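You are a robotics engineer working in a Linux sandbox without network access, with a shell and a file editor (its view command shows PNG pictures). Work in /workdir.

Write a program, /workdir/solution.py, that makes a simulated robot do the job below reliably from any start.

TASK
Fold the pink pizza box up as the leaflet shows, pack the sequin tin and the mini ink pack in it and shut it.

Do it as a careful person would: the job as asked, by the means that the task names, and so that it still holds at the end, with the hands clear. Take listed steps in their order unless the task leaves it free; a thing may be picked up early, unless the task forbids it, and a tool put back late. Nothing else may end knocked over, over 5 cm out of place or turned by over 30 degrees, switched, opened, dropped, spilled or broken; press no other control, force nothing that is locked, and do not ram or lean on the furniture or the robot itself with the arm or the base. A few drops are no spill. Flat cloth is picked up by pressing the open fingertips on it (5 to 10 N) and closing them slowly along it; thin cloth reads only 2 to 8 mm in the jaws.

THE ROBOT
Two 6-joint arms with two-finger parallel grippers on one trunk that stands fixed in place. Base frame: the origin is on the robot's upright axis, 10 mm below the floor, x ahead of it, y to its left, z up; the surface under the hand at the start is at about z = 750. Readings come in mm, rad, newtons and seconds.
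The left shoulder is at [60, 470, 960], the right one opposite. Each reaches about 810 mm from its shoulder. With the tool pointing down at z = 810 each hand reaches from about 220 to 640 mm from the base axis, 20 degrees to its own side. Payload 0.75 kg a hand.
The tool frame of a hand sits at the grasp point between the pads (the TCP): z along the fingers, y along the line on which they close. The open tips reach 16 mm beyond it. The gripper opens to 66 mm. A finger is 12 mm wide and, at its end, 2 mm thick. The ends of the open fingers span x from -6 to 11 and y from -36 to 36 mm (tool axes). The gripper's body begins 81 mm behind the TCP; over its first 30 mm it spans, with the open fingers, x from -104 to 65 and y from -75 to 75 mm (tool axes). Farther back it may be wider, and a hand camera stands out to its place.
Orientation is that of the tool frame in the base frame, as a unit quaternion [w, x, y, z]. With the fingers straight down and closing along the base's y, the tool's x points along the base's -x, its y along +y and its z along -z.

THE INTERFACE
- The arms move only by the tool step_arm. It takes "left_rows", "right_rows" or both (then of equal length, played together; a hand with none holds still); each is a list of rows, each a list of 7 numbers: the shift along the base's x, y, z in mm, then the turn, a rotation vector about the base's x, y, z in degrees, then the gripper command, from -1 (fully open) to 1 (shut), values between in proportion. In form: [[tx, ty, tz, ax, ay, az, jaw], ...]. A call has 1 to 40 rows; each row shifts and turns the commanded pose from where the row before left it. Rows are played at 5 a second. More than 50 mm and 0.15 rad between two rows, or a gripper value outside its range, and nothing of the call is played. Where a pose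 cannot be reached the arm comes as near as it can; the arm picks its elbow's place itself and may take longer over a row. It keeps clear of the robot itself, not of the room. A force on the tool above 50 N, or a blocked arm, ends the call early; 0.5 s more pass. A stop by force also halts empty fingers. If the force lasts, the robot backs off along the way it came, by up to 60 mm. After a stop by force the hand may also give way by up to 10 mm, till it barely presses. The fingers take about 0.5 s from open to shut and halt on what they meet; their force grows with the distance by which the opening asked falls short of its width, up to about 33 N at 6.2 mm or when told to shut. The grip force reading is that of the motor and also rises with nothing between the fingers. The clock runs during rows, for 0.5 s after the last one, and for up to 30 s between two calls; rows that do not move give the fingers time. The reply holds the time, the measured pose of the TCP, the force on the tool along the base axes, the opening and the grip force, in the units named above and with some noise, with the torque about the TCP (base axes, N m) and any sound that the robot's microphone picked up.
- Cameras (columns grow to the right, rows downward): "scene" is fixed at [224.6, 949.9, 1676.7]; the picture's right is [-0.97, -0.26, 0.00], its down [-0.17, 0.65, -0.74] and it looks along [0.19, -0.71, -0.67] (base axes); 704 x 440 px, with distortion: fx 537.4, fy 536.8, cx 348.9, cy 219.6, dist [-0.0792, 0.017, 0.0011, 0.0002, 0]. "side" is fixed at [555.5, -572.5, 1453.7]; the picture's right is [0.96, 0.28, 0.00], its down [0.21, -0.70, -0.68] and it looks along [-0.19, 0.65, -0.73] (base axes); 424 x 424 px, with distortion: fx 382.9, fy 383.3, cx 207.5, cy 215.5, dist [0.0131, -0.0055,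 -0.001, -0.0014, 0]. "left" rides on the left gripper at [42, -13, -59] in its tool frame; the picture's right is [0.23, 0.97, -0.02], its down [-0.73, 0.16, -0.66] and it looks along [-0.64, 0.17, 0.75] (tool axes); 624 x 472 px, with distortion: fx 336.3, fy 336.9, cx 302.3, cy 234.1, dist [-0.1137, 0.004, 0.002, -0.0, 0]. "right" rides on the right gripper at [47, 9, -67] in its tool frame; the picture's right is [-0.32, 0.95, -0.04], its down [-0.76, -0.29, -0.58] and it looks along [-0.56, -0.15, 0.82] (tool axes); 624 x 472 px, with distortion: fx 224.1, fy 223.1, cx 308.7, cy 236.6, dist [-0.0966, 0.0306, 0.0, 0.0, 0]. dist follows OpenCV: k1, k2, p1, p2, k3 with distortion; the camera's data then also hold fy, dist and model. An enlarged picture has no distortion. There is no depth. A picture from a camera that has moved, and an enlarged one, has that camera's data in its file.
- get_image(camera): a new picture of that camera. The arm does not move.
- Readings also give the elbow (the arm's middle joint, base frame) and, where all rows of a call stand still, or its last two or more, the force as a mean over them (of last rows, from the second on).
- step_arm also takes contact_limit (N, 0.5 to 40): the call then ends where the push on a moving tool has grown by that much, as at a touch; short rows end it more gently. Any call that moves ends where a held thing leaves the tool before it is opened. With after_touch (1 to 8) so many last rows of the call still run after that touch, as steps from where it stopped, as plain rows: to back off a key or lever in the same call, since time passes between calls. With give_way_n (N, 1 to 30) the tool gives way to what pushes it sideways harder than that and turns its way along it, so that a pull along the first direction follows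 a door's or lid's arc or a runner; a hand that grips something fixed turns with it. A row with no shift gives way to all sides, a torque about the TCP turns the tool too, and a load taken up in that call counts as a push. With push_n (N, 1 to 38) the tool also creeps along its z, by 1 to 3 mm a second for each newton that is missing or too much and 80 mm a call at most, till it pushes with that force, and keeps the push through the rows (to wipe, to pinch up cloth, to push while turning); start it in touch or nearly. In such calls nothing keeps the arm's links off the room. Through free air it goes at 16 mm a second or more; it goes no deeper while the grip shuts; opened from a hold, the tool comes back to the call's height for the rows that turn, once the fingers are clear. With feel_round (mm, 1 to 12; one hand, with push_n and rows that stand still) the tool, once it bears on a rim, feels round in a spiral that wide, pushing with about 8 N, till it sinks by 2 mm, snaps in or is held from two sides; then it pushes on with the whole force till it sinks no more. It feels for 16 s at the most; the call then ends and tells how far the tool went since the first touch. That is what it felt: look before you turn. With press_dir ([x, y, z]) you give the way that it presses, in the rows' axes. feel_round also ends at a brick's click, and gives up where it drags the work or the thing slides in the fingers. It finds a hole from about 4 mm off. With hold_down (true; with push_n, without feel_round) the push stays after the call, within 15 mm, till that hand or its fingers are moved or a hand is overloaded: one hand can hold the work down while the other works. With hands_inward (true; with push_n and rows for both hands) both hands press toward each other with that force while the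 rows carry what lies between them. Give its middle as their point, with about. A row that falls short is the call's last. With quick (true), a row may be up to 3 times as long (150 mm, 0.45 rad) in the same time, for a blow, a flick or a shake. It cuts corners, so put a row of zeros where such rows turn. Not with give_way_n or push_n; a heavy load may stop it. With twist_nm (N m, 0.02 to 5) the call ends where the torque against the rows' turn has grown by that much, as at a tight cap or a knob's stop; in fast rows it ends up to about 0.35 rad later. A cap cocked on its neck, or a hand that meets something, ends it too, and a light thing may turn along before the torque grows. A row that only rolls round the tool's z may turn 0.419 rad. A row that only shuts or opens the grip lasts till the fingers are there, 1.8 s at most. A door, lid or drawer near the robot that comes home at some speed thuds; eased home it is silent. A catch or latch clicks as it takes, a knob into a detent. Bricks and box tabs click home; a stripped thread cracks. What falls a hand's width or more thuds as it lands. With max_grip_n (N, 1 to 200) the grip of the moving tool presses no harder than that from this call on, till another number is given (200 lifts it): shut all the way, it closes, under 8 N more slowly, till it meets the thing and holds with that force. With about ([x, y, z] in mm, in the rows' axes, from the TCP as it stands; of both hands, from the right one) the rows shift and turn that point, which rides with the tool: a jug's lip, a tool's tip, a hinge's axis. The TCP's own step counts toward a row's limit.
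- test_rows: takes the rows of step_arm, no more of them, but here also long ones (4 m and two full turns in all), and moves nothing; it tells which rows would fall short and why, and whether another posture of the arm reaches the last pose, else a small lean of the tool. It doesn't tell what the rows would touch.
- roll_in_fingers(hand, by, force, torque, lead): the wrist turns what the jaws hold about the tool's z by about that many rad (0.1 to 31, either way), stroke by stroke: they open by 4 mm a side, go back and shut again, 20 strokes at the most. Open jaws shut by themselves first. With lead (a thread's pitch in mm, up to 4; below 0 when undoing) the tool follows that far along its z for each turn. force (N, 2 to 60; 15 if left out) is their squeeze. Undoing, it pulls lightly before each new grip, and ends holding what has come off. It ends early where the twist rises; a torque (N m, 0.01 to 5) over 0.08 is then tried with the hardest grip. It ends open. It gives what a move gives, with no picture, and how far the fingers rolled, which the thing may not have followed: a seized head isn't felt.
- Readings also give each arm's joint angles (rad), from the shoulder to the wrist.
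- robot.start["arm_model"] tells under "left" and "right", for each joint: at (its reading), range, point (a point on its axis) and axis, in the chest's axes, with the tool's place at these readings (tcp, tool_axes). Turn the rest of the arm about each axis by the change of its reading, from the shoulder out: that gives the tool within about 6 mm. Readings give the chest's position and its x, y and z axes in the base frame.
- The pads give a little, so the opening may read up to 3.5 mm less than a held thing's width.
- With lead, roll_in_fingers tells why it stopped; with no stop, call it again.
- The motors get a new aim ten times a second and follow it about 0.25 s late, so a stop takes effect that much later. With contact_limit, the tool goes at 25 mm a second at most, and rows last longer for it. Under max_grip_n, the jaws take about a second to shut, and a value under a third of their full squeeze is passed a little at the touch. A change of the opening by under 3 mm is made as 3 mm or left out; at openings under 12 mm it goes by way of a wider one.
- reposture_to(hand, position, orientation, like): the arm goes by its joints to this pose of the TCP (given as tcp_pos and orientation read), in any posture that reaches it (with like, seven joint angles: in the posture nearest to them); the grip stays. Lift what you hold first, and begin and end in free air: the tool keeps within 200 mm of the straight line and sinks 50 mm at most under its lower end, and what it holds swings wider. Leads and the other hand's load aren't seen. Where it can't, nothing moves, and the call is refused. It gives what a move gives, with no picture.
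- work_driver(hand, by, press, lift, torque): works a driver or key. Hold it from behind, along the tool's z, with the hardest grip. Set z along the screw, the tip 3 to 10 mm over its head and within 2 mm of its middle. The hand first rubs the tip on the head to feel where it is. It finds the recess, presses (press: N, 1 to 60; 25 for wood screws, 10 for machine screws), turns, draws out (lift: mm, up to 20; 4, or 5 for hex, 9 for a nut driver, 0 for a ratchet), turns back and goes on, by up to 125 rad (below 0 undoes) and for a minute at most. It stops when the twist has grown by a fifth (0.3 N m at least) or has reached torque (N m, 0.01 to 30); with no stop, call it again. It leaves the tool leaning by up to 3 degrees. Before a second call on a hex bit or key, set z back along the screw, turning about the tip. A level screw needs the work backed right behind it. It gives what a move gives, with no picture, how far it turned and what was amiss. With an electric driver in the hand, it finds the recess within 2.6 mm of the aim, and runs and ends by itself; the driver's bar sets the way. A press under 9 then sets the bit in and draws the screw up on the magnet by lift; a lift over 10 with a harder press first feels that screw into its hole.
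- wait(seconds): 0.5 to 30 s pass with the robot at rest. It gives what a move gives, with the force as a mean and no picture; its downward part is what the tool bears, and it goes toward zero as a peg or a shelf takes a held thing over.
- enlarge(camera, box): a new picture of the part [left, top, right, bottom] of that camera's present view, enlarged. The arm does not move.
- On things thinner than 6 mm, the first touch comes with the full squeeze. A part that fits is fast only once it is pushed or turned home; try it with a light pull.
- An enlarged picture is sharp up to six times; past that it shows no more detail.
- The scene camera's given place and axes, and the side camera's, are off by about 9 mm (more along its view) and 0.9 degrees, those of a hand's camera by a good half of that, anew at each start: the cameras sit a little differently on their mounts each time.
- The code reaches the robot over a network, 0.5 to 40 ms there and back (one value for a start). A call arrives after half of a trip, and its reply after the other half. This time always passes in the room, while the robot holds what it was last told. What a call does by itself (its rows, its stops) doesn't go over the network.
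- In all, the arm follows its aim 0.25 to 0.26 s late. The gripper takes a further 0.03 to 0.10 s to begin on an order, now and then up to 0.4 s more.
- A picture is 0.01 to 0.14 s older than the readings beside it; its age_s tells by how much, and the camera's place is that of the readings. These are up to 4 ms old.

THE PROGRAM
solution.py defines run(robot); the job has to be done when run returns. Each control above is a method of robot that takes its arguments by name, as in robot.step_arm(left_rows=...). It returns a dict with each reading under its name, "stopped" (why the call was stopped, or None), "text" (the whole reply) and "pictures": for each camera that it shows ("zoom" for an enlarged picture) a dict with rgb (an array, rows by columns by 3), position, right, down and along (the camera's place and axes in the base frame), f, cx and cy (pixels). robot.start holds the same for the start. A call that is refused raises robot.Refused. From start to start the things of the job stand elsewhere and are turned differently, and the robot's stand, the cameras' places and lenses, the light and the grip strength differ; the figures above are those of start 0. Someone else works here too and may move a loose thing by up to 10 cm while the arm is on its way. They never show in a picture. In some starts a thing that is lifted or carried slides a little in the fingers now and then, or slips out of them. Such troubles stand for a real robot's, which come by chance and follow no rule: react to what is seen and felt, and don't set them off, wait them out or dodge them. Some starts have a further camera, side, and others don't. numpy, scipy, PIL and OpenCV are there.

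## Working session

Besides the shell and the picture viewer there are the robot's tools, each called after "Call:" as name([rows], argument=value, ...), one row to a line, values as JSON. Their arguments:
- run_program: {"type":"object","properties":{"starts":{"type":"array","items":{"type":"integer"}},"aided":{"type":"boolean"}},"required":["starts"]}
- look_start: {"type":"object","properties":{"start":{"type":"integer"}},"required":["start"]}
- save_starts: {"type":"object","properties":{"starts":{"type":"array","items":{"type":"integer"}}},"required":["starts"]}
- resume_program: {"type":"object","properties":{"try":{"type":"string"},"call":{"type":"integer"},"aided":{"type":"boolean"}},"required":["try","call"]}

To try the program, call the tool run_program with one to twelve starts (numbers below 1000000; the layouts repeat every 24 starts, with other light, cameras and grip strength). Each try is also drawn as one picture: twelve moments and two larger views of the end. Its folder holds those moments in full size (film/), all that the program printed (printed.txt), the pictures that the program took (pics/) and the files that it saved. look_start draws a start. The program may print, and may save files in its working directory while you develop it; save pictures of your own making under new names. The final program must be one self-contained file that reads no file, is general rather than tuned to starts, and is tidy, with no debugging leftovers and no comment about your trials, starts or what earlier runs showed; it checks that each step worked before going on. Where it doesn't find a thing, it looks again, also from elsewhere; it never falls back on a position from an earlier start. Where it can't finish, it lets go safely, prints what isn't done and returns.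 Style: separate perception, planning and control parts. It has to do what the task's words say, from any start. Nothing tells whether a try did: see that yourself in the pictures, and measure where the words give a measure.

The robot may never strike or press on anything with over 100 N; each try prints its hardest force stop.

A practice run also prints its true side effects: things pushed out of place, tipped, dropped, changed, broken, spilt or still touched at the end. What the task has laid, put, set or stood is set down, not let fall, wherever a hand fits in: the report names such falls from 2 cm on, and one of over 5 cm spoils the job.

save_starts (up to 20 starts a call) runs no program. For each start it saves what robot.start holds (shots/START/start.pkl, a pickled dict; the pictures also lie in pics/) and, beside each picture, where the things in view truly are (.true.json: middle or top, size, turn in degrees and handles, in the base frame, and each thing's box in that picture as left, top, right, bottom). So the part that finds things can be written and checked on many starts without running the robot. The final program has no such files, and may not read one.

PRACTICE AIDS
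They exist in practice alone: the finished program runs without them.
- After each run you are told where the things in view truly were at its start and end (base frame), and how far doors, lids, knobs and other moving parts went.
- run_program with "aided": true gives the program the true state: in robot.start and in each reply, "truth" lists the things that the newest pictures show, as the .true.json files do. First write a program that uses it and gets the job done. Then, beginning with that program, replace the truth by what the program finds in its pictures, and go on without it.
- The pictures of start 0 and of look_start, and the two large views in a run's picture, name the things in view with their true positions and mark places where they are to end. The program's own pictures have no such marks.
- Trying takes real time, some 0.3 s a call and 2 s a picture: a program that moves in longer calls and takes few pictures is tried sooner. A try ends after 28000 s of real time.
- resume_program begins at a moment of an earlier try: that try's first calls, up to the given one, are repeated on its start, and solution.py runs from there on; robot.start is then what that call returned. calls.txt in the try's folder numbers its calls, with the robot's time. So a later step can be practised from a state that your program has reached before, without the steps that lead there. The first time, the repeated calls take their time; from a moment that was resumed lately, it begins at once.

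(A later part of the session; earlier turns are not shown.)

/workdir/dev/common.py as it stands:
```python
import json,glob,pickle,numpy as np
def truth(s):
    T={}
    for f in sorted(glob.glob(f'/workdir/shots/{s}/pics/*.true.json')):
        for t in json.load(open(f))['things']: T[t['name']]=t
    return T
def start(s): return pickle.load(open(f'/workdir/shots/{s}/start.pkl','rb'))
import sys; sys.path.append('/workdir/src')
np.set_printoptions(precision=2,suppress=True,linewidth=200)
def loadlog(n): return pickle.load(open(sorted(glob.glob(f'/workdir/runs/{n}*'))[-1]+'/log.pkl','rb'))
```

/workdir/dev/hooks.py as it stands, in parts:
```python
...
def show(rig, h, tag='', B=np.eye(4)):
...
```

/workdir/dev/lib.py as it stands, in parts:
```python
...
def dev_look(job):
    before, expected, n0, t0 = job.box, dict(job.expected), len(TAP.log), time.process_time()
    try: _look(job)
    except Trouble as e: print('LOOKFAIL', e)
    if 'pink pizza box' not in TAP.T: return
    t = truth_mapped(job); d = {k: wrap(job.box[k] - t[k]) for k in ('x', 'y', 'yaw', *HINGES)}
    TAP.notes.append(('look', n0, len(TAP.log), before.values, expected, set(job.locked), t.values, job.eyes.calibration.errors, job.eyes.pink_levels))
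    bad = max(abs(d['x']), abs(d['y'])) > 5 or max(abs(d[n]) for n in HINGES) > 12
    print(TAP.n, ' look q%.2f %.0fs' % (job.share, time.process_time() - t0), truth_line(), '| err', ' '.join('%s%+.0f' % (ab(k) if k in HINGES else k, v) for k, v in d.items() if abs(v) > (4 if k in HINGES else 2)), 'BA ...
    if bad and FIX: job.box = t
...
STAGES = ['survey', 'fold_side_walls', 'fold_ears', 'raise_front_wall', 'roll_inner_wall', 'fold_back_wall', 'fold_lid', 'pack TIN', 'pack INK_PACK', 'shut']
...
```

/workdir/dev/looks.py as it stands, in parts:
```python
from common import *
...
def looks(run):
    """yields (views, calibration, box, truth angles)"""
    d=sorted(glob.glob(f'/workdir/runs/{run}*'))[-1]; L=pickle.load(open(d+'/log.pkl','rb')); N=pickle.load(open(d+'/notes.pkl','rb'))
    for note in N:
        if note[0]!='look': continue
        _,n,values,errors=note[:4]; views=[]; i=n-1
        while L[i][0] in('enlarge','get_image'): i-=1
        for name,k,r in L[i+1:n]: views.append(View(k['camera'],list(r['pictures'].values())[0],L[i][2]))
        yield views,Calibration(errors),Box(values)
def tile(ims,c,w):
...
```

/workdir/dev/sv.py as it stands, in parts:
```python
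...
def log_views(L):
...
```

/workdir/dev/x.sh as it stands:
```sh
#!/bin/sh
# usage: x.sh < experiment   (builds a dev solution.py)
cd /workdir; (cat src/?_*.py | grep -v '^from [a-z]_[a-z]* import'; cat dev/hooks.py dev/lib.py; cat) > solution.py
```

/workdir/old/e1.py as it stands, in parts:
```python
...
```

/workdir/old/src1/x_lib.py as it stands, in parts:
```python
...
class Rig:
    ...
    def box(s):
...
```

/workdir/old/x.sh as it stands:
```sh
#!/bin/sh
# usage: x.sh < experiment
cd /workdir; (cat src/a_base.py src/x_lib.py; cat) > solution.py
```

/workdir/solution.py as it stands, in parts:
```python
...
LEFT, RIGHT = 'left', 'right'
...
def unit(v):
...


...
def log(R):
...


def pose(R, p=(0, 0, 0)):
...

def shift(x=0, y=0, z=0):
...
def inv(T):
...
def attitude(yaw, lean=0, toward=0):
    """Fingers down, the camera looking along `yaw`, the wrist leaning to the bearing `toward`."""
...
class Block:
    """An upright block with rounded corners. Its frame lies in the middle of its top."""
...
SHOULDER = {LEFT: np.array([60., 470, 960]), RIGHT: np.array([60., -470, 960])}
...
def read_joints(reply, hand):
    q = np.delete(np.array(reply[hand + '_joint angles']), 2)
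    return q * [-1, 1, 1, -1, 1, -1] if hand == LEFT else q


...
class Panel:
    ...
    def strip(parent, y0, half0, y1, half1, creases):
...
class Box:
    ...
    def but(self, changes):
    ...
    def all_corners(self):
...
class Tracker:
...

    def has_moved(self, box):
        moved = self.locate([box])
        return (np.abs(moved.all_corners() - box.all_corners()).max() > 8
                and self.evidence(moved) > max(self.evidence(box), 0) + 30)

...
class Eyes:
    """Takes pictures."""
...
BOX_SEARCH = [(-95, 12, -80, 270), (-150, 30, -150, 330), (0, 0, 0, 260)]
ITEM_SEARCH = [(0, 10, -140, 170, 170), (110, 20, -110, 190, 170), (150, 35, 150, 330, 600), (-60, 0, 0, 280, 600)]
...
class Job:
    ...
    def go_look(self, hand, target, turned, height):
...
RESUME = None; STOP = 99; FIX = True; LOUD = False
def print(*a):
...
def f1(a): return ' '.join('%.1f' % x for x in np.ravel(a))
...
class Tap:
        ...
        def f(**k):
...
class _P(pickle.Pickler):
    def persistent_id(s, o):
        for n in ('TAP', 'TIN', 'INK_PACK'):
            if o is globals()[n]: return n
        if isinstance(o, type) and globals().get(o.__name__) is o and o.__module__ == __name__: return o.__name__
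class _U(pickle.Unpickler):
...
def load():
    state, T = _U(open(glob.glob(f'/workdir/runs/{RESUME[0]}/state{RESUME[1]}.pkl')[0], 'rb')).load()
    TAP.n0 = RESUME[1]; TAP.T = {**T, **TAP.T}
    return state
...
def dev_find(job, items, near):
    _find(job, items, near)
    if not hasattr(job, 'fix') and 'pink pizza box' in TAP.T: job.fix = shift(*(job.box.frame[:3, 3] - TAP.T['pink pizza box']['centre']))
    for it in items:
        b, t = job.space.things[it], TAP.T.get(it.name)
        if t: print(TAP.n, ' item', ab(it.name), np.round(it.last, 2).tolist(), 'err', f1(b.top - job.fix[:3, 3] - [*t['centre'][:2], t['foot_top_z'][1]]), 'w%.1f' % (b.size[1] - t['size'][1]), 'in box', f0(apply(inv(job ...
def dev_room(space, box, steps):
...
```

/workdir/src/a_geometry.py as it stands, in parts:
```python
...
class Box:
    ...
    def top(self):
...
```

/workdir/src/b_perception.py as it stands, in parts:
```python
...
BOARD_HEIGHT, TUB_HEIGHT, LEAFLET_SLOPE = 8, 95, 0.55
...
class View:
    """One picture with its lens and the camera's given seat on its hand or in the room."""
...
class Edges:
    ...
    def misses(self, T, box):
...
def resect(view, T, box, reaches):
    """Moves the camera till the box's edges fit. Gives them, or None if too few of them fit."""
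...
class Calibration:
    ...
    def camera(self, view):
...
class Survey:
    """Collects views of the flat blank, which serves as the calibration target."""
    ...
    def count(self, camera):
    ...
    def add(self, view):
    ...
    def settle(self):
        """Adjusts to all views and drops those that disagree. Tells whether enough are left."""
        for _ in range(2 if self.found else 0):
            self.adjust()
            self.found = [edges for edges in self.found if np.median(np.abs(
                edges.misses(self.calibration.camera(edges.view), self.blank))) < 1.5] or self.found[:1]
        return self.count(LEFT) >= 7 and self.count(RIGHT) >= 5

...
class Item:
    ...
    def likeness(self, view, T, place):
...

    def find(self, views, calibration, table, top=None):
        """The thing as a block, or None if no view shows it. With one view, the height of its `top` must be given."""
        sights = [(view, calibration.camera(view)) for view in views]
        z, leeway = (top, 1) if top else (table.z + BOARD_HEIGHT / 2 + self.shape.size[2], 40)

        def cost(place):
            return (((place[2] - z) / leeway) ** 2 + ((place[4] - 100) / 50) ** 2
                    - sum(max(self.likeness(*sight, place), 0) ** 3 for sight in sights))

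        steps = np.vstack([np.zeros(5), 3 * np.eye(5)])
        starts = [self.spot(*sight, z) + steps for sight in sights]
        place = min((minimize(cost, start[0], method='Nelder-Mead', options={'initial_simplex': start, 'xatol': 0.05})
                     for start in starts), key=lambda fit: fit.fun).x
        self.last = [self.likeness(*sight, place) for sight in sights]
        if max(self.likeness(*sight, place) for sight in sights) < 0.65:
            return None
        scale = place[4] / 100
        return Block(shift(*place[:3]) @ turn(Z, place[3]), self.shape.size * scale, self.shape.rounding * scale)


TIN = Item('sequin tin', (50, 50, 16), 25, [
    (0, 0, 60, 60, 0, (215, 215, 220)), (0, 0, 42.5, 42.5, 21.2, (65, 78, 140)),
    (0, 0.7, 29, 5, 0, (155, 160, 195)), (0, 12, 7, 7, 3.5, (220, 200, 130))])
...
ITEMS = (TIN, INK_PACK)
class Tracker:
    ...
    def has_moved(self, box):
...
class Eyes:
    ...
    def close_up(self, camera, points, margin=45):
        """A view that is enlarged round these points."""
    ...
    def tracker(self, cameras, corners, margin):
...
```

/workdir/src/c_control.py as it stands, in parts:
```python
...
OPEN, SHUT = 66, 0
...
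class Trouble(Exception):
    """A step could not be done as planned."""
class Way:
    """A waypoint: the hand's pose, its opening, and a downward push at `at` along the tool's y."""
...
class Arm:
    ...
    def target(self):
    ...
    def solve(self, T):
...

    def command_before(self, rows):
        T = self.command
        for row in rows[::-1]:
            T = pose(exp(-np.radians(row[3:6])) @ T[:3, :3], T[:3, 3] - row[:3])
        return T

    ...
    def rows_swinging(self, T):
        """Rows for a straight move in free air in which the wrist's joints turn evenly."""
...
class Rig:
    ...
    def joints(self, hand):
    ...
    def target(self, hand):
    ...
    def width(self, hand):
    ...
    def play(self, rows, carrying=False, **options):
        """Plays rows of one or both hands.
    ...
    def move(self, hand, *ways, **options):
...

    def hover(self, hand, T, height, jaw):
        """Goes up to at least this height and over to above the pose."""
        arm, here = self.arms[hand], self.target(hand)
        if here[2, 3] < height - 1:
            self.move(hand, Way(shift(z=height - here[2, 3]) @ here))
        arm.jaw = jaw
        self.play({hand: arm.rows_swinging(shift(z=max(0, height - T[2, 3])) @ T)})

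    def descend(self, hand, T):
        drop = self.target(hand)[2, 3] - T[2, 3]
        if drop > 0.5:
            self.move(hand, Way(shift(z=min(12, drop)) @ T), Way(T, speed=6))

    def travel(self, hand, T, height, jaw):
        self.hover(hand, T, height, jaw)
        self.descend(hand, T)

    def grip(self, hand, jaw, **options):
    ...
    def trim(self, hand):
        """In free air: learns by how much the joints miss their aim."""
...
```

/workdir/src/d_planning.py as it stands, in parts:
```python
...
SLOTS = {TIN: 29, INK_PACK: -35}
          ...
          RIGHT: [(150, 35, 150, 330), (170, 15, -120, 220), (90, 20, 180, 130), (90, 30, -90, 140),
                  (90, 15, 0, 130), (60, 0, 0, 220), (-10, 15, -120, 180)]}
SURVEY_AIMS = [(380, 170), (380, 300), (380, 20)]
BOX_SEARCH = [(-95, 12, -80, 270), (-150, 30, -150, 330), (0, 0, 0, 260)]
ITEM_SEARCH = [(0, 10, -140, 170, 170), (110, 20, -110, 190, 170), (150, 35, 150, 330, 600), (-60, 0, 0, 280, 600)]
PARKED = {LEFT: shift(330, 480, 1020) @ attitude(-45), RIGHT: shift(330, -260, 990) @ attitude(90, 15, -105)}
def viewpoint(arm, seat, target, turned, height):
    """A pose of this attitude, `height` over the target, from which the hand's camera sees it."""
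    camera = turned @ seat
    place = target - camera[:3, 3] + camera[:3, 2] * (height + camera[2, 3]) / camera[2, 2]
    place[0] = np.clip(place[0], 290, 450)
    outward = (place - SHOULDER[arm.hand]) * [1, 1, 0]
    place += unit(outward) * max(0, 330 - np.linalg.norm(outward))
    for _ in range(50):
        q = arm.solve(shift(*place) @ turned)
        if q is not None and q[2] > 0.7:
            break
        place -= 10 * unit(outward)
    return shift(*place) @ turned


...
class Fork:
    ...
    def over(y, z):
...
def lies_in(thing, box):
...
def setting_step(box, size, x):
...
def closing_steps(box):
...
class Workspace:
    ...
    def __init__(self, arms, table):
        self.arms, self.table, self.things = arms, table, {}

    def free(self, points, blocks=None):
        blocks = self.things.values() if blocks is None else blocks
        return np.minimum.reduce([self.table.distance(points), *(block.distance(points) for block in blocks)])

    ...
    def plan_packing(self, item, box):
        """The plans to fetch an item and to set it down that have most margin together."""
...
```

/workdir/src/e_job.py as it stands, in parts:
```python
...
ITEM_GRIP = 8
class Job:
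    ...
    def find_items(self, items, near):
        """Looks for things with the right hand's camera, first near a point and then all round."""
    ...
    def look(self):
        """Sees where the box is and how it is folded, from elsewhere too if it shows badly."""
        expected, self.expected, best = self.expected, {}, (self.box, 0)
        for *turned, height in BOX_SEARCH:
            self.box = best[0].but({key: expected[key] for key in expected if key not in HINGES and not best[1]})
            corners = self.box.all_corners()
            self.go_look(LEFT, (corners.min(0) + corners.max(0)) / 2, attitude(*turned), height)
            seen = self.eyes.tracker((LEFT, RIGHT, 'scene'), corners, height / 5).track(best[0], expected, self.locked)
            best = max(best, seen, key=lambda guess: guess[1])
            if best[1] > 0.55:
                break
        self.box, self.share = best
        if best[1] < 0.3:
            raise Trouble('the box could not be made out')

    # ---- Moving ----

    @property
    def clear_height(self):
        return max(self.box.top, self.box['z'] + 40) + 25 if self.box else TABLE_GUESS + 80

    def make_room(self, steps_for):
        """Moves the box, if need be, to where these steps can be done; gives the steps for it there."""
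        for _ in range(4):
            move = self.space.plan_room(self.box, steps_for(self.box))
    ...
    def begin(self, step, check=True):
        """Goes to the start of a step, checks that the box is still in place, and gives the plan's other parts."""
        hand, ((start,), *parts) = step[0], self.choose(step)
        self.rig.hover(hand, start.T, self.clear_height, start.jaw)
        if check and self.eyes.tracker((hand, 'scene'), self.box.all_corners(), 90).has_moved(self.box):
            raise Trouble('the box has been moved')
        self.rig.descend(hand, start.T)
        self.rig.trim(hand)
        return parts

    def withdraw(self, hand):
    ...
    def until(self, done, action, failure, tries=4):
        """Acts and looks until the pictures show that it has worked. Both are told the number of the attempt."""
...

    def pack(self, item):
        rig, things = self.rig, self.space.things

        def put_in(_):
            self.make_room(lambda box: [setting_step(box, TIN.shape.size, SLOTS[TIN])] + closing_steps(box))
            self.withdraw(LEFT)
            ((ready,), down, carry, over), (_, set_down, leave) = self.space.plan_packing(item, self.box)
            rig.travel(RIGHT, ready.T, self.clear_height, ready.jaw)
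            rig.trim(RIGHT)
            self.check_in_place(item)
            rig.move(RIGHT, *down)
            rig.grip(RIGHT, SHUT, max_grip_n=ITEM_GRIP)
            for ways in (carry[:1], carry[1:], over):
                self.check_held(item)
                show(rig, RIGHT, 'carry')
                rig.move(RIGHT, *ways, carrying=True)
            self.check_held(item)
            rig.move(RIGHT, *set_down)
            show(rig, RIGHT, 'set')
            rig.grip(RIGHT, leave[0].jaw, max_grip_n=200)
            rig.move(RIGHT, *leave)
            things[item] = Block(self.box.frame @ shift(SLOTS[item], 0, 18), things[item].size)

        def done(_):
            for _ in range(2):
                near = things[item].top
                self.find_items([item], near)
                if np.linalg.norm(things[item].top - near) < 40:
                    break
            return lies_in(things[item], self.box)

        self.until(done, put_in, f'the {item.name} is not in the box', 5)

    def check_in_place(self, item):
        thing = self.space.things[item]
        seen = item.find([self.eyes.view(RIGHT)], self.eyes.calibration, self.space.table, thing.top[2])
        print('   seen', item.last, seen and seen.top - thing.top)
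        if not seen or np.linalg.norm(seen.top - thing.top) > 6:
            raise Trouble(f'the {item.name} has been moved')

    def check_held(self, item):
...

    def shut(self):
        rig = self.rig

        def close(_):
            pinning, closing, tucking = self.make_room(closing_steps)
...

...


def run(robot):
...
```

Call:
run_program(starts=[7,12,2], aided=true)

```text
start 7: the program ran to its end; ended at 129 s after 74 calls; force stops 0; side effects: none; picture: runs/054_start7/film.png
truly, at the start (base frame, mm): pink pizza box middle [365.0, 43.0, 741.0], turned -3.0 degrees; sequin tin middle [318.0, -362.0, 756.0], turned -56.0 degrees; pink pizza box inside top [365.0, 45.0, 742.0], turned -3.0 degrees; mini ink pack middle [277.0, -282.0, 756.0], turned 89.0 degrees; small project board middle [292.0, -316.0, 744.0], turned 12.0 degrees; pink pizza box left side middle [258.0, 50.0, 741.0], turned to -0.0 degrees (shut 90.0, open 0.0); pink pizza box left front ear middle [253.0, -42.0, 741.0], turned to -0.0 degrees (shut 90.0, open 0.0); pink pizza box front wall middle [359.0, -47.0, 741.0], turned to -0.0 degrees (shut 90.0, open 0.0); pink pizza box left back ear middle [263.0, 139.0, 741.0], turned to 0.0 degrees (shut 90.0, open 0.0); pink pizza box wall top middle [358.0, -76.0, 741.0], turned to -0.0 degrees (shut 90.0, open 0.0); pink pizza box back wall middle [370.0, 134.0, 741.0], turned to -0.0 degrees (shut 90.0, open 0.0); pink pizza box inner wall middle [356.0, -103.0, 741.0], turned to 0.0 degrees (shut 90.0, open 0.0); pink pizza box right side middle [471.0, 37.0, 741.0], turned to -0.0 degrees (shut 90.0, open 0.0); pink pizza box right front ear middle [466.0, -54.0, 741.0], turned to -0.0 degrees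 (shut 90.0, open 0.0); pink pizza box left lid wing middle [278.0, 230.0, 741.0], turned to 0.0 degrees (shut 90.0, open 0.0); teal dotty washi roll middle [311.0, -610.0, 747.0], turned -123.0 degrees
truly, at the end (base frame, mm): pink pizza box middle [306.0, 76.0, 741.0], turned 12.0 degrees; sequin tin middle [318.0, -362.0, 756.0], turned -56.0 degrees; pink pizza box inside top [306.0, 77.0, 742.0], turned 12.0 degrees; mini ink pack middle [277.0, -282.0, 756.0], turned 89.0 degrees; small project board middle [292.0, -316.0, 744.0], turned 12.0 degrees; pink pizza box lid middle [269.0, 250.0, 741.0], turned to -0.0 degrees (shut 90.0, open 0.0); pink pizza box back wall middle [287.0, 165.0, 741.0], turned to 0.0 degrees (shut 90.0, open 0.0); pink pizza box right lid wing middle [363.0, 274.0, 741.0], turned to 0.0 degrees (shut 90.0, open 0.0); pink pizza box right back ear middle [391.0, 187.0, 741.0], turned to 0.0 degrees (shut 90.0, open 0.0); pink pizza box lid flap middle [251.0, 331.0, 741.0], turned to 0.0 degrees (shut 90.0, open 0.0); pink pizza box left lid wing middle [173.0, 232.0, 741.0], turned to 0.0 degrees (shut 90.0, open 0.0); pink pizza box left back ear middle [183.0, 141.0, 741.0], turned to 0.0 degrees (shut 90.0, open 0.0); pink pizza box inner wall middle [338.0, -68.0, 741.0], turned to -0.0 degrees (shut 90.0, open 0.0); pink pizza box right side middle [411.0, 99.0, 741.0], turned to 0.0 degrees (shut 90.0, open 0.0); pink pizza box wall top middle [332.0, -40.0, 741.0], turned to -0.0 degrees (shut 90.0, open 0.0); pink pizza box left side middle [202.0, 53.0, 741.0], turned to 0.0 degrees (shut 90.0, open 0.0)
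truly, parts that move: pink pizza box left side turns from 90 (shut) to 0 (open) degrees: -0 at the start, -0 to -0 on the way, 0 at the end; pink pizza box left front ear turns from 90 (shut) to 0 (open) degrees: -0 at the start, -0 to -0 on the way, 0 at the end; pink pizza box front wall turns from 90 (shut) to 0 (open) degrees: -0 at the start, -0 to 0.1 on the way, 0.1 at the end; pink pizza box left back ear turns from 90 (shut) to 0 (open) degrees: 0 at the start, 0 to 0 on the way, 0 at the end; pink pizza box wall top turns from 90 (shut) to 0 (open) degrees: -0 at the start, -0 to -0 on the way, -0 at the end; pink pizza box back wall turns from 90 (shut) to 0 (open) degrees: -0 at the start, -0 to -0 on the way, 0 at the end; pink pizza box inner wall turns from 90 (shut) to 0 (open) degrees: 0 at the start, 0 to 0 on the way, -0 at the end; pink pizza box right side turns from 90 (shut) to 0 (open) degrees: -0 at the start, -0 to -0 on the way, 0 at the end
                                                                                                                         ~~~~~~^~~~~
TypeError: can't multiply sequence by non-int of type 'numpy.bool'

start 12: the program ran to its end; ended at 172 s after 95 calls; force stops 0; side effects: none; picture: runs/054_start12/film.png
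truly, at the start (base frame, mm): pink pizza box middle [423.0, 35.0, 745.0], turned 17.0 degrees; sequin tin middle [403.0, -241.0, 760.0], turned -143.0 degrees; pink pizza box inside top [423.0, 36.0, 746.0], turned 17.0 degrees; mini ink pack middle [312.0, -253.0, 761.0], turned 52.0 degrees; small project board middle [362.0, -254.0, 748.0], turned 74.0 degrees; pink pizza box left front ear middle [348.0, -84.0, 745.0], turned to -0.0 degrees (shut 90.0, open 0.0); pink pizza box inner wall middle [466.0, -105.0, 745.0], turned to 0.0 degrees (shut 90.0, open 0.0); pink pizza box wall top middle [458.0, -79.0, 745.0], turned to 0.0 degrees (shut 90.0, open 0.0); pink pizza box front wall middle [450.0, -52.0, 745.0], turned to -0.0 degrees (shut 90.0, open 0.0); pink pizza box left side middle [321.0, 4.0, 745.0], turned to -0.0 degrees (shut 90.0, open 0.0); pink pizza box left back ear middle [294.0, 90.0, 745.0], turned to 0.0 degrees (shut 90.0, open 0.0); pink pizza box back wall middle [396.0, 122.0, 745.0], turned to -0.0 degrees (shut 90.0, open 0.0); pink pizza box left lid wing middle [277.0, 180.0, 745.0], turned to 0.0 degrees (shut 90.0, open 0.0); pink pizza box right front ear middle [552.0, -21.0, 745.0], turned to -0.0 degrees (shut 90.0, open 0.0); pink pizza box lid middle [371.0, 205.0, 745.0], turned to -0.0 degrees (shut 90.0, open 0.0); pink pizza box right side middle [525.0, 67.0, 745.0], turned to -0.0 degrees (shut 90.0, open 0.0)
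truly, at the end (base frame, mm): pink pizza box middle [460.0, 162.0, 745.0], turned 19.0 degrees; sequin tin middle [403.0, -241.0, 760.0], turned -143.0 degrees; pink pizza box inside top [459.0, 163.0, 746.0], turned 19.0 degrees; mini ink pack middle [312.0, -253.0, 761.0], turned 52.0 degrees; small project board middle [362.0, -254.0, 748.0], turned 74.0 degrees; pink pizza box lid middle [403.0, 330.0, 745.0], turned to -0.0 degrees (shut 90.0, open 0.0); pink pizza box lid flap middle [377.0, 409.0, 745.0], turned to 0.0 degrees (shut 90.0, open 0.0); pink pizza box right lid wing middle [494.0, 364.0, 745.0], turned to 0.0 degrees (shut 90.0, open 0.0); pink pizza box back wall middle [431.0, 248.0, 745.0], turned to -0.0 degrees (shut 90.0, open 0.0); pink pizza box left lid wing middle [310.0, 302.0, 745.0], turned to 0.0 degrees (shut 90.0, open 0.0); pink pizza box right back ear middle [532.0, 281.0, 745.0], turned to 0.0 degrees (shut 90.0, open 0.0); pink pizza box left back ear middle [331.0, 214.0, 754.0], turned to 0.1 degrees (shut 90.0, open 0.0); pink pizza box right side middle [561.0, 196.0, 745.0], turned to 0.0 degrees (shut 90.0, open 0.0); pink pizza box left side middle [360.0, 128.0, 754.0], turned to 21.4 degrees (shut 90.0, open 0.0); pink pizza box left front ear middle [389.0, 42.0, 754.0], turned to 0.0 degrees (shut 90.0, open 0.0); pink pizza box front wall middle [488.0, 76.0, 745.0], turned to 0.1 degrees (shut 90.0, open 0.0)
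truly, parts that move: pink pizza box left front ear turns from 90 (shut) to 0 (open) degrees: -0 at the start, -0 to -0 on the way, 0 at the end; pink pizza box inner wall turns from 90 (shut) to 0 (open) degrees: 0 at the start, 0 to 0 on the way, -0 at the end; pink pizza box wall top turns from 90 (shut) to 0 (open) degrees: 0 at the start, 0 to 0 on the way, -0 at the end; pink pizza box front wall turns from 90 (shut) to 0 (open) degrees: -0 at the start, -0 to 0.1 on the way, 0.1 at the end; pink pizza box left side turns from 90 (shut) to 0 (open) degrees: -0 at the start, -0 to 43.2 on the way, 21.4 at the end; pink pizza box left back ear turns from 90 (shut) to 0 (open) degrees: 0 at the start, 0 to 0.1 on the way, 0.1 at the end; pink pizza box back wall turns from 90 (shut) to 0 (open) degrees: -0 at the start, -0 to 0.1 on the way, -0 at the end; pink pizza box left lid wing turns from 90 (shut) to 0 (open) degrees: 0 at the start, 0 to 0 on the way, 0 at the end
                                                                                                                         ~~~~~~^~~~~
TypeError: can't multiply sequence by non-int of type 'numpy.bool'

start 2: the program ran to its end; ended at 150 s after 85 calls; force stops 0; side effects: none; picture: runs/054_start2/film.png
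truly, at the start (base frame, mm): pink pizza box middle [452.0, 291.0, 744.0], turned 126.0 degrees; sequin tin middle [396.0, -136.0, 760.0], turned 54.0 degrees; pink pizza box inside top [451.0, 291.0, 745.0], turned 126.0 degrees; mini ink pack middle [486.0, -98.0, 760.0], turned 29.0 degrees; pink pizza box right front ear middle [462.0, 432.0, 744.0], turned to -0.0 degrees (shut 90.0, open 0.0); pink pizza box right side middle [388.0, 378.0, 744.0], turned to -0.0 degrees (shut 90.0, open 0.0); iron stand base middle [504.0, -618.0, 794.0], turned -70.0 degrees; pink pizza box front wall middle [525.0, 345.0, 744.0], turned to -0.0 degrees (shut 90.0, open 0.0); brass tube middle [508.0, -738.0, 775.0], turned -137.0 degrees; pink pizza box wall top middle [548.0, 362.0, 744.0], turned to 0.0 degrees (shut 90.0, open 0.0); pink dotty washi roll middle [449.0, -757.0, 750.0], turned 46.0 degrees; pink pizza box right back ear middle [316.0, 324.0, 744.0], turned to 0.0 degrees (shut 90.0, open 0.0); pink pizza box inner wall middle [570.0, 379.0, 744.0], turned to 0.0 degrees (shut 90.0, open 0.0); pink pizza box back wall middle [379.0, 238.0, 744.0], turned to -0.0 degrees (shut 90.0, open 0.0); pink pizza box left front ear middle [589.0, 260.0, 744.0], turned to -0.0 degrees (shut 90.0, open 0.0); pink pizza box left side middle [515.0, 205.0, 744.0], turned to -0.0 degrees (shut 90.0, open 0.0)
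truly, at the end (base frame, mm): pink pizza box middle [460.0, 283.0, 744.0], turned 126.0 degrees; sequin tin middle [396.0, -136.0, 760.0], turned 54.0 degrees; pink pizza box inside top [459.0, 282.0, 745.0], turned 126.0 degrees; mini ink pack middle [486.0, -98.0, 760.0], turned 29.0 degrees; purple dotty washi roll middle [412.0, -372.0, 750.0], turned 14.0 degrees; pink pizza box right side middle [397.0, 369.0, 744.0], turned to 0.0 degrees (shut 90.0, open 0.0); pink pizza box right front ear middle [472.0, 423.0, 744.0], turned to 0.0 degrees (shut 90.0, open 0.0); pink pizza box right back ear middle [324.0, 317.0, 744.0], turned to 0.1 degrees (shut 90.0, open 0.0); small project board middle [438.0, -127.0, 748.0], turned -51.0 degrees; pink pizza box front wall middle [533.0, 336.0, 744.0], turned to 0.0 degrees (shut 90.0, open 0.0); pink pizza box back wall middle [386.0, 230.0, 744.0], turned to -0.0 degrees (shut 90.0, open 0.0); pink pizza box wall top middle [556.0, 352.0, 744.0], turned to -0.0 degrees (shut 90.0, open 0.0); green dotty washi roll middle [474.0, -435.0, 750.0], turned -147.0 degrees; teal dotty washi roll middle [536.0, -348.0, 750.0], turned -135.0 degrees; pink pizza box right lid wing middle [256.0, 256.0, 744.0], turned to 0.0 degrees (shut 90.0, open 0.0); pink pizza box inner wall middle [579.0, 369.0, 744.0], turned to -0.0 degrees (shut 90.0, open 0.0)
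truly, parts that move: pink pizza box right front ear turns from 90 (shut) to 0 (open) degrees: -0 at the start, -0 to -0 on the way, 0 at the end; pink pizza box right side turns from 90 (shut) to 0 (open) degrees: -0 at the start, -0 to 0.1 on the way, 0 at the end; pink pizza box front wall turns from 90 (shut) to 0 (open) degrees: -0 at the start, -0 to -0 on the way, 0 at the end; pink pizza box wall top turns from 90 (shut) to 0 (open) degrees: 0 at the start, 0 to 0 on the way, -0 at the end; pink pizza box right back ear turns from 90 (shut) to 0 (open) degrees: 0 at the start, 0 to 0.1 on the way, 0.1 at the end; pink pizza box inner wall turns from 90 (shut) to 0 (open) degrees: 0 at the start, 0 to 0 on the way, -0 at the end; pink pizza box back wall turns from 90 (shut) to 0 (open) degrees: -0 at the start, -0 to -0 on the way, -0 at the end; pink pizza box left front ear turns from 90 (shut) to 0 (open) degrees: -0 at the start, -0 to -0 on the way, 0 at the end
                                                                                                                         ~~~~~~^~~~~
TypeError: can't multiply sequence by non-int of type 'numpy.bool'
```

```bash
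cd /workdir && sed -i "s/'BAD' \* bad/'BAD' * bool(bad)/" dev/lib.py && for s in 7 12 2; do grep -v '^  *File\|^    \|^Trace\|^Type\|^$' runs/054_start$s/dev.txt; done
cat > dev/fake.py <<'E'
"""kinematic dry run of the dev build from saved survey states: fake.py RUNGLOB"""
import sys,glob,os,runpy
os.chdir('/tmp'); src=open('/workdir/solution.py').read()
for d in sorted(sum([glob.glob('/workdir/runs/'+a+'*') for a in sys.argv[1:]],[])):
    G={'__name__':'sol'}; exec(src,G); globals().update({k:v for k,v in G.items() if k not in('print','__name__')}); out=[]
    fs=sorted(glob.glob(d+'/state*.pkl'),key=lambda f:int(f.split('state')[1][:-4]))
    if not fs: continue
    class F:
        T={}; n=0; log=[]
        def step_arm(s,**k):
            r=dict(job.rig.reply,stopped=None,heard='click, click')
            for h,a in job.rig.arms.items():
                r[h+'_joint angles']=list(np.insert(a.aim*([-1,1,1,-1,1,-1] if h=='left' else 1),2,0))
            return r
        wait=step_arm
    G['TAP']=F(); (job,_),_=G['_U'](open(fs[0],'rb')).load(); G['print']=lambda *a:out.append(' '.join(map(str,a)).strip().replace('move to ','>')); G['show']=lambda *a:0
    def look(j):
        j.box=j.box.but(j.expected); j.expected={}; c=j.box.all_corners(); j.go_look(LEFT,(c.min(0)+c.max(0))/2,attitude(*BOX_SEARCH[0][:3]),BOX_SEARCH[0][3])
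    def find(j,items,near):
        for *t,h,_ in ITEM_SEARCH[:2]: j.go_look(RIGHT,near,attitude(*t),h)
    Job.look=look; Job.find_items=find; Job.check_in_place=Job.check_held=lambda *a:0; Job.recover=lambda j:0
    Eyes.tracker=lambda *a:type('x',(),{'has_moved':lambda *a:False})()
    for st in STAGES[1:]:
        name,*args=st.split(); out.append('|'+name.split('_')[-2:][0][:4])
        try: getattr(job,name)(*[G[a] for a in args])
        except Trouble as e: out.append('FAILED %s'%e); break
    print(d.split('start')[1],*out)
E
dev/x.sh < dev/e1.py; time python dev/fake.py 054
```

```text
62  item ST [0.01, 0.89] err 3.2 13.0 -4.4 w0.6 in box -24 -394 19
62  item MIP [0.85, 0.84] err 3.9 0.2 4.8 w-0.3 in box -67 -329 28
[63 survey done]
  move to 302 80 13
62  item ST [0.0, 0.9] err -0.0 4.3 -3.0 w-0.5 in box -99 -254 20
62  item MIP [0.85, 0.83] err 1.3 0.3 0.5 w0.4 in box -190 -242 26
[63 survey done]
  move to 446 160 17
74  look q0.84 1s B 445 157 17  | err  
84 pinch e 2 -5 -2 F28 w51.2/8 B 448 163 18 
85 half e 3 -4 -3 F25 w50.8/6 B 449 163 18 LS23
88 peak e -1 -0 -2 F20 w48.3/9 B 455 161 18 LS43
62  item ST [0.82, 0.81] err 3.1 -0.6 -0.8 w-1.5 in box -311 299 23
62  item MIP [0.9, 0.84] err 2.9 0.7 -0.8 w1.0 in box -333 203 23
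[63 survey done]
73 pinch e 4 3 -1 F30 w53.2/8 B 451 289 126 
74 half e 3 2 -2 F27 w47.8/0 B 451 289 126 
78 peak e -0 1 -4 F21 w41.6/0 B 454 289 126 
12 |side >446 160 17 >398 300 -4 margins -4 50 1 54 margins -4 1 54 >422 300 -4 |fold >422 280 -12 |fron >422 260 -12 |inne >410 120 4 |back |fold |pack >398 100 -4 FAILED the right arm cannot reach [427. 102. 924.]
2 |side >446 300 -4 |fold >422 280 -12 |fron >422 240 -4 |inne >398 140 12 |back |fold >398 140 -4 |pack >398 100 -4 |pack >374 80 -12 margins 5 5 36 22 36 FAILED the right arm cannot reach [341.  91. 925.]
7 |side >302 80 13 >434 220 4 |fold >398 200 4 |fron |inne >374 140 12 |back |fold >398 140 -4 |pack >374 100 -4 |pack >350 80 -12 FAILED the right arm cannot reach [317.  91. 919.]
real	1m59.946s
user	1m50.572s
sys	0m7.600s
```

```bash
cd /workdir && ls runs/054_start7/pics | grep png | tail -8 | tr '\n' ' '; cd dev; python - <<'E'
from looks import *
ims=[]
for s in (7,12,2):
    L=loadlog(f'054_start{s}'); ims+=[list(L[i][2]['pictures'].values())[0]['rgb'] for i in range(57,63) if L[i][0] in('enlarge','get_image')]
tile(ims,3,480)
E
```

```text
069_zoom.png 073_right.png 077_zoom.png 082_left.png 083_zoom.png 090_left.png 091_zoom.png 092_zoom.png 
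```

View /workdir/dev/a.png

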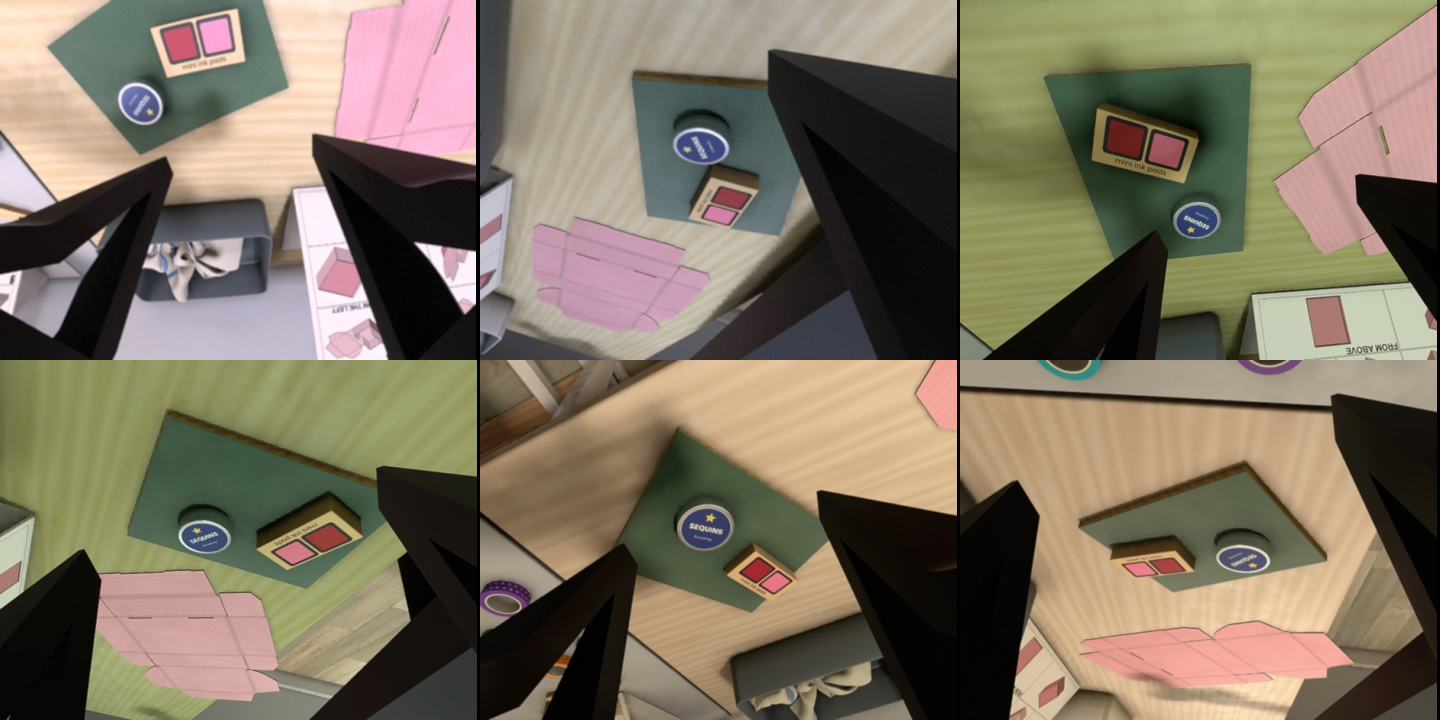

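```bash
cd /workdir && python - <<'E'
p='src/b_perception.py'; s=open(p).read()
a=s.index("        steps = np.vstack([np.zeros(5), 3 * np.eye(5)])"); b=s.index("        self.last = [")
s=s[:a]+'''        def fit_from(view, T):
            spot = self.spot(view, T, z)
            ray = np.r_[(spot[:3] - T[:3, 3]) / (z - T[2, 3]), 0, 0]
            start = min((spot + rise * ray for rise in range(-10, 11, 2)), key=cost)
            simplex = start + 3 * np.eye(6, 5, -1)
            return minimize(cost, start, method='Nelder-Mead', options={'initial_simplex': simplex, 'xatol': 0.05})

        place = min((fit_from(*sight) for sight in sights), key=lambda fit: fit.fun).x
'''+s[b:]
open(p,'w').write(s)

p='src/c_control.py'; s=open(p).read()
a=s.index("    def hover("); b=s.index("    def travel(")
s=s[:a]+'''    def hover(self, hand, T, height, jaw):
        """Goes up to at least this height and over to above the pose."""
        arm = self.arms[hand]
        if arm.target[2, 3] < height - 1:
            self.move(hand, Way(arm.above(arm.target, height)))
        arm.jaw = jaw
        self.play({hand: arm.rows_swinging(arm.above(T, height))})

    def descend(self, hand, T):
        drop = self.target(hand)[2, 3] - T[2, 3]
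        if drop > 0.5:
            self.move(hand, *(Way(shift(z=min(z, drop)) @ T) for z in (50, 12)), Way(T, speed=6))

'''+s[b:]
s=s.replace('''    def command_before(''','''    def above(self, T, height):
        """The pose raised to this height, and drawn in as far as the arm's reach needs."""
        raised = shift(z=max(0, height - T[2, 3])) @ T
        inward = unit((SHOULDER[self.hand] - T[:3, 3]) * [1, 1, 0])
        poses = (shift(*inward * way) @ raised for way in range(0, 100, 5))
        return next((T for T in poses if self.solve(T) is not None), raised)

    def command_before(''')
open(p,'w').write(s)

p='src/d_planning.py'; s=open(p).read()
s=s.replace("ITEM_SEARCH = [(0, 10, -140, 170, 170), (110, 20, -110, 190, 170), (150, 35, 150, 330, 600), (-60, 0, 0, 280, 600)]",
 "ITEM_SEARCH = [(-40, 15, -120, 160, 150), (120, 8, -140, 170, 150), (150, 35, 150, 330, 600), (30, 0, 0, 280, 600)]")
s=s.replace("self.arms, self.table, self.things = arms, table, {}\n",'''self.arms, self.table = arms, table
        self.things, self.packed = {}, []
''')
s=s.replace("        blocks = self.things.values() if blocks is None else blocks\n","        if blocks is None:\n            blocks = [block for item, block in self.things.items() if item not in self.packed]\n")
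open(p,'w').write(s)

p='src/e_job.py'; s=open(p).read()
s=s.replace("""f'the {item.name} is not in the box', 5)
""","""f'the {item.name} is not in the box', 5)
        self.space.packed.append(item)
""")
s=s.replace("""        expected, self.expected, best = self.expected, {}, (self.box, 0)
""","""        expected, self.expected, best, before = self.expected, {}, (self.box, 0), self.box
""")
s=s.replace("""        self.box, self.share = best
""","""        self.box, self.share = best
        self.space.move_packed(self.box.frame @ inv(before.frame))
""")
open(p,'w').write(s)
p='src/d_planning.py'; s=open(p).read()
s=s.replace("    def free(self, points, blocks=None):",'''    def move_packed(self, motion):
        for item in self.packed:
            thing = self.things[item]
            self.things[item] = Block(motion @ thing.frame, thing.size, thing.rounding)

    def free(self, points, blocks=None):''')
open(p,'w').write(s)
E
cd dev; cat > it.py <<'E'
import sys,glob,pickle,time
G={'__name__':'sol'}; exec(open('/workdir/solution.py').read(),G); globals().update({k:v for k,v in G.items() if k not in('print','__name__')})
for d in sorted(sum([glob.glob('/workdir/runs/'+a+'*') for a in sys.argv[1:]],[])):
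    fs=sorted(glob.glob(d+'/state*.pkl'),key=lambda f:int(f.split('state')[1][:-4])); n=int(fs[0].split('state')[1][:-4])
    (job,_),T=G['_U'](open(fs[0],'rb')).load(); L=pickle.load(open(d+'/log.pkl','rb'))
    vs=[View(L[i][1]['camera'],list(L[i][2]['pictures'].values())[0],L[i-1][2]) for i in range(n-6,n) if L[i][0] in('enlarge','get_image')]
    for it in ITEMS:
        b=it.find(vs,job.eyes.calibration,job.space.table); t=T[it.name]; print(d[-8:],np.round(it.last,2).tolist(),f1(b.top-job.fix[:3,3]-[*t['centre'][:2],t['foot_top_z'][1]]),'w%.1f'%(b.size[1]-t['size'][1]))
E
cd ..; dev/x.sh < dev/e1.py; python dev/it.py 054; python -m cProfile -s cumtime dev/fake.py 054_start12 | cut -c1-260 | grep -v 'built-in\|fake.py' | head -22
```

```text
_start12 [0.81, 0.86] 0.6 0.4 0.4 w-1.5
_start12 [0.85, 0.83] 1.4 0.4 0.5 w0.4
4_start2 [0.83, 0.82] 3.0 -0.6 -0.8 w-1.6
4_start2 [0.9, 0.84] 2.9 0.7 -0.8 w1.0
4_start7 [0.11, 0.89] 2.1 20.2 -10.3 w1.7
4_start7 [0.85, 0.84] 4.0 0.3 4.9 w-0.3
         663495 function calls (646684 primitive calls) in 0.516 seconds

   Ordered by: cumulative time

   ncalls  tottime  percall  cumtime  percall filename:lineno(function)
       72    0.003    0.000    1.108    0.015 __init__.py:1(<module>)
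    647/4    0.002    0.000    0.412    0.103 <frozen importlib._bootstrap>:1349(_find_and_load)
    645/4    0.002    0.000    0.412    0.103 <frozen importlib._bootstrap>:1304(_find_and_load_unlocked)
    618/5    0.001    0.000    0.411    0.082 <frozen importlib._bootstrap>:911(_load_unlocked)
    505/5    0.001    0.000    0.411    0.082 <frozen importlib._bootstrap_external>:1017(exec_module)
   1524/9    0.001    0.000    0.411    0.046 <frozen importlib._bootstrap>:480(_call_with_frames_removed)
  525/209    0.001    0.000    0.308    0.001 <frozen importlib._bootstrap>:1398(_handle_fromlist)
        2    0.000    0.000    0.245    0.122 _support_alternative_backends.py:1(<module>)
    27/25    0.000    0.000    0.137    0.005 __init__.py:71(import_module)
    27/25    0.000    0.000    0.137    0.005 <frozen importlib._bootstrap>:1383(_gcd_import)
      5/3    0.000    0.000    0.122    0.041 __init__.py:129(__getattr__)
        1    0.000    0.000    0.114    0.114 _ndimage_api.py:1(<module>)
        1    0.000    0.000    0.110    0.110 _array_api.py:1(<module>)
        1    0.000    0.000    0.107    0.107 _interpolation.py:1(<module>)
       10    0.000    0.000    0.091    0.009 __init__.py:707(__getattr__)
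      505    0.003    0.000    0.076    0.000 <frozen importlib._bootstrap_external>:1090(get_code)
        1    0.000    0.000    0.072    0.072 _orthogonal.py:1(<module>)
```

```bash
cd /workdir/dev && cat > c4.py <<'E'
from sv import *
for run in sys.argv[1:]:
    L=loadlog(run); vs=list(log_views(L[:64])); s=Survey()
    for v in vs[:-2]: s.add(v)
    s.settle(); print(run,[s.count(c) for c in('left','right')]); e0=dict(s.calibration.errors)
    for v in vs[9:]:
        if v.camera!='right': continue
        T=s.calibration.camera(v); e=resect(v,T,s.blank,(40,24,12,6,3))
        print('  ',np.degrees(v.joints['right']).astype(int),e and (len(e.pixels),round(float(np.median(np.abs(e.misses(T,s.blank)))),2)))
    for v in vs[-2:]: s.add(v)
    s.settle()
    for k in('right joints','right shoulder'): print(k,e0[k]*([57.3]*6 if 'j' in k else [57.3]*3+[1]*3),s.calibration.errors[k]*([57.3]*6 if 'j' in k else [57.3]*3+[1]*3))
E
python c4.py 054_start7; cd ..; time python dev/fake.py 054_start12
```

```text
054_start7 [9, 7]
   [ 77  33  42 -35 111 -83] (278, 0.25)
   [  47   41   44    3   79 -122] (273, 0.23)
   [ 71  32  77 -21  64 -10] (223, 0.33)
   [ 35   4 123  38  39 -82] (305, 0.29)
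   [ 51  50  43  11  94 -37] (246, 0.27)
   [63 34 55  0 90  3] (262, 0.41)
   [69 47 40 -2 76 79] (287, 0.29)
   [ 38  -5 122   0  56  42] (81, 1.06)
   [ -29    1  111   19   74 -143] (327, 3.99)
right joints [ 0.37  0.18 -0.55  1.11 -3.42 -3.42] [ 0.31 -0.14 -0.63  1.04 -3.4  -3.65]
right shoulder [ -0.11   0.02  -0.02 -10.87  -1.75   1.84] [ -0.2    0.26  -0.03 -15.15  -2.88   0.48]Traceback (most recent call last):
  File "/workdir/dev/fake.py", line 25, in <module>
    try: getattr(job,name)(*[G[a] for a in args])
         ~~~~~~~~~~~~~~~~~^^^^^^^^^^^^^^^^^^^^^^^
  File "<string>", line 1810, in fold_side_walls
  File "<string>", line 1808, in merit
  File "<string>", line 1600, in rate_places
  File "<string>", line 1588, in margins
  File "<string>", line 1575, in box_margins
  File "<string>", line 1551, in free
AttributeError: 'Workspace' object has no attribute 'packed'

real	0m0.470s
user	0m0.611s
sys	0m0.056s
```

```bash
cd /workdir && python - <<'E'
p='src/d_planning.py'; s=open(p).read()
s=s.replace("(90, 15, 0, 130), (60, 0, 0, 220), (-10, 15, -120, 180)]}","(90, 15, 0, 130), (60, 0, 0, 220), (-10, 15, -120, 180), (45, 22, -135, 200), (115, 27, -75, 220)]}")
s=s.replace("place[0] = np.clip(place[0], 290, 450)","place[:2] = np.clip(place[:2], (290, -430), (450, 600))")
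open(p,'w').write(s)
p='src/b_perception.py'; s=open(p).read()
s=s.replace("return self.count(LEFT) >= 7 and self.count(RIGHT) >= 5","return min(self.count(LEFT), self.count(RIGHT)) >= 7")
s=s.replace('''    def find(self, views, calibration, table, top=None):
        """The thing as a block, or None if no view shows it. With one view, the height of its `top` must be given."""''','''    def find(self, views, calibration, table):
        """The thing as a block, or None unless two of the views show it at the same place."""''')
s=s.replace("        z, leeway = (top, 1) if top else (table.z + BOARD_HEIGHT / 2 + self.shape.size[2], 40)\n","        z = table.z + BOARD_HEIGHT / 2 + self.shape.size[2]\n").replace("((place[2] - z) / leeway)","((place[2] - z) / 40)")
s=s.replace("if max(self.likeness(*sight, place) for sight in sights) < 0.65:","if sorted(self.likeness(*sight, place) for sight in sights)[-2] < 0.55:")
s=s.replace("for rise in range(-10, 11, 2)","for rise in range(-10, 13, 2)")
open(p,'w').write(s)
p='src/e_job.py'; s=open(p).read()
a=s.index("    def pack(self, item):"); b=s.index("    def shut(self):")
s=s[:a]+'''    def pack(self, item):
        rig, things = self.rig, self.space.things

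        def put_in(_):
            self.make_room(lambda box: [setting_step(box, TIN.shape.size, SLOTS[TIN])] + closing_steps(box))
            self.withdraw(LEFT)
            self.look_closely(item)
            (ready, down, carry, over), (_, set_down, leave) = self.space.plan_packing(item, self.box)
            rig.travel(RIGHT, ready[0].T, 0, ready[0].jaw)
            rig.move(RIGHT, *down)
            rig.grip(RIGHT, SHUT, max_grip_n=ITEM_GRIP)
            try:
                for ways in (carry[:1], carry[1:], over, set_down):
                    show(rig, RIGHT, 'carry')
                    if not self.holds(item):
                        raise Trouble(f'the {item.name} is not in the fingers')
                    if ways is over:
                        self.check_box(RIGHT)
                    rig.move(RIGHT, *ways, carrying=ways is not set_down)
            except Trouble:
                if self.holds(item):
                    rig.travel(RIGHT, down[0].T, over[0].T[2, 3], SHUT)
                raise
            show(rig, RIGHT, 'set')
            rig.grip(RIGHT, leave[0].jaw, max_grip_n=200)
            rig.move(RIGHT, *leave)
            things[item] = Block(self.box.frame @ shift(SLOTS[item], 0, 18), things[item].size)

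        def done(_):
            self.find_items([item], things[item].top)
            return lies_in(things[item], self.box)

        self.until(done, put_in, f'the {item.name} is not in the box', 5)
        self.space.packed.append(item)

    def look_closely(self, item):
        """Finds a thing anew on the way down to it, in the posture in which it will be taken."""
        (ready,), *_ = self.space.plan_packing(item, self.box)[0]
        views = []
        for rise, height in ((70, self.clear_height), (0, 0)):
            self.rig.travel(RIGHT, self.rig.arms[RIGHT].above(ready.T, ready.T[2, 3] + rise), height, OPEN)
            self.rig.grip(RIGHT, OPEN)
            self.rig.trim(RIGHT)
            views.append(self.eyes.close_up(RIGHT, self.space.things[item].top[None], 70))
        seen = item.find(views, self.eyes.calibration, self.space.table)
        print('   seen', item.last, seen and seen.top - self.space.things[item].top)
        if not seen or np.linalg.norm(seen.top - self.space.things[item].top) > 15:
            raise Trouble(f'the {item.name} has been moved')
        self.space.things[item] = seen

    def holds(self, item):
        return -10 < self.rig.width(RIGHT) - self.space.things[item].size[1] < 7

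'''+s[b:]
s=s.replace('''        if check and self.eyes.tracker((hand, 'scene'), self.box.all_corners(), 90).has_moved(self.box):
            raise Trouble('the box has been moved')
''','''        if check:
            self.check_box(hand)
''')
s=s.replace('''    # ---- Moving ----
''','''    def check_box(self, hand):
        if self.eyes.tracker((hand, 'scene'), self.box.all_corners(), 90).has_moved(self.box):
            raise Trouble('the box has been moved')

    # ---- Moving ----
''')
open(p,'w').write(s)
E
grep -n "def plan_packing" -A18 src/d_planning.py | head -3
```

```text
517:    def plan_packing(self, item, box):
518-        """The plans to fetch an item and to set it down that have most margin together."""
519-        thing, others = self.things[item], [block for other, block in self.things.items() if other is not item]
```

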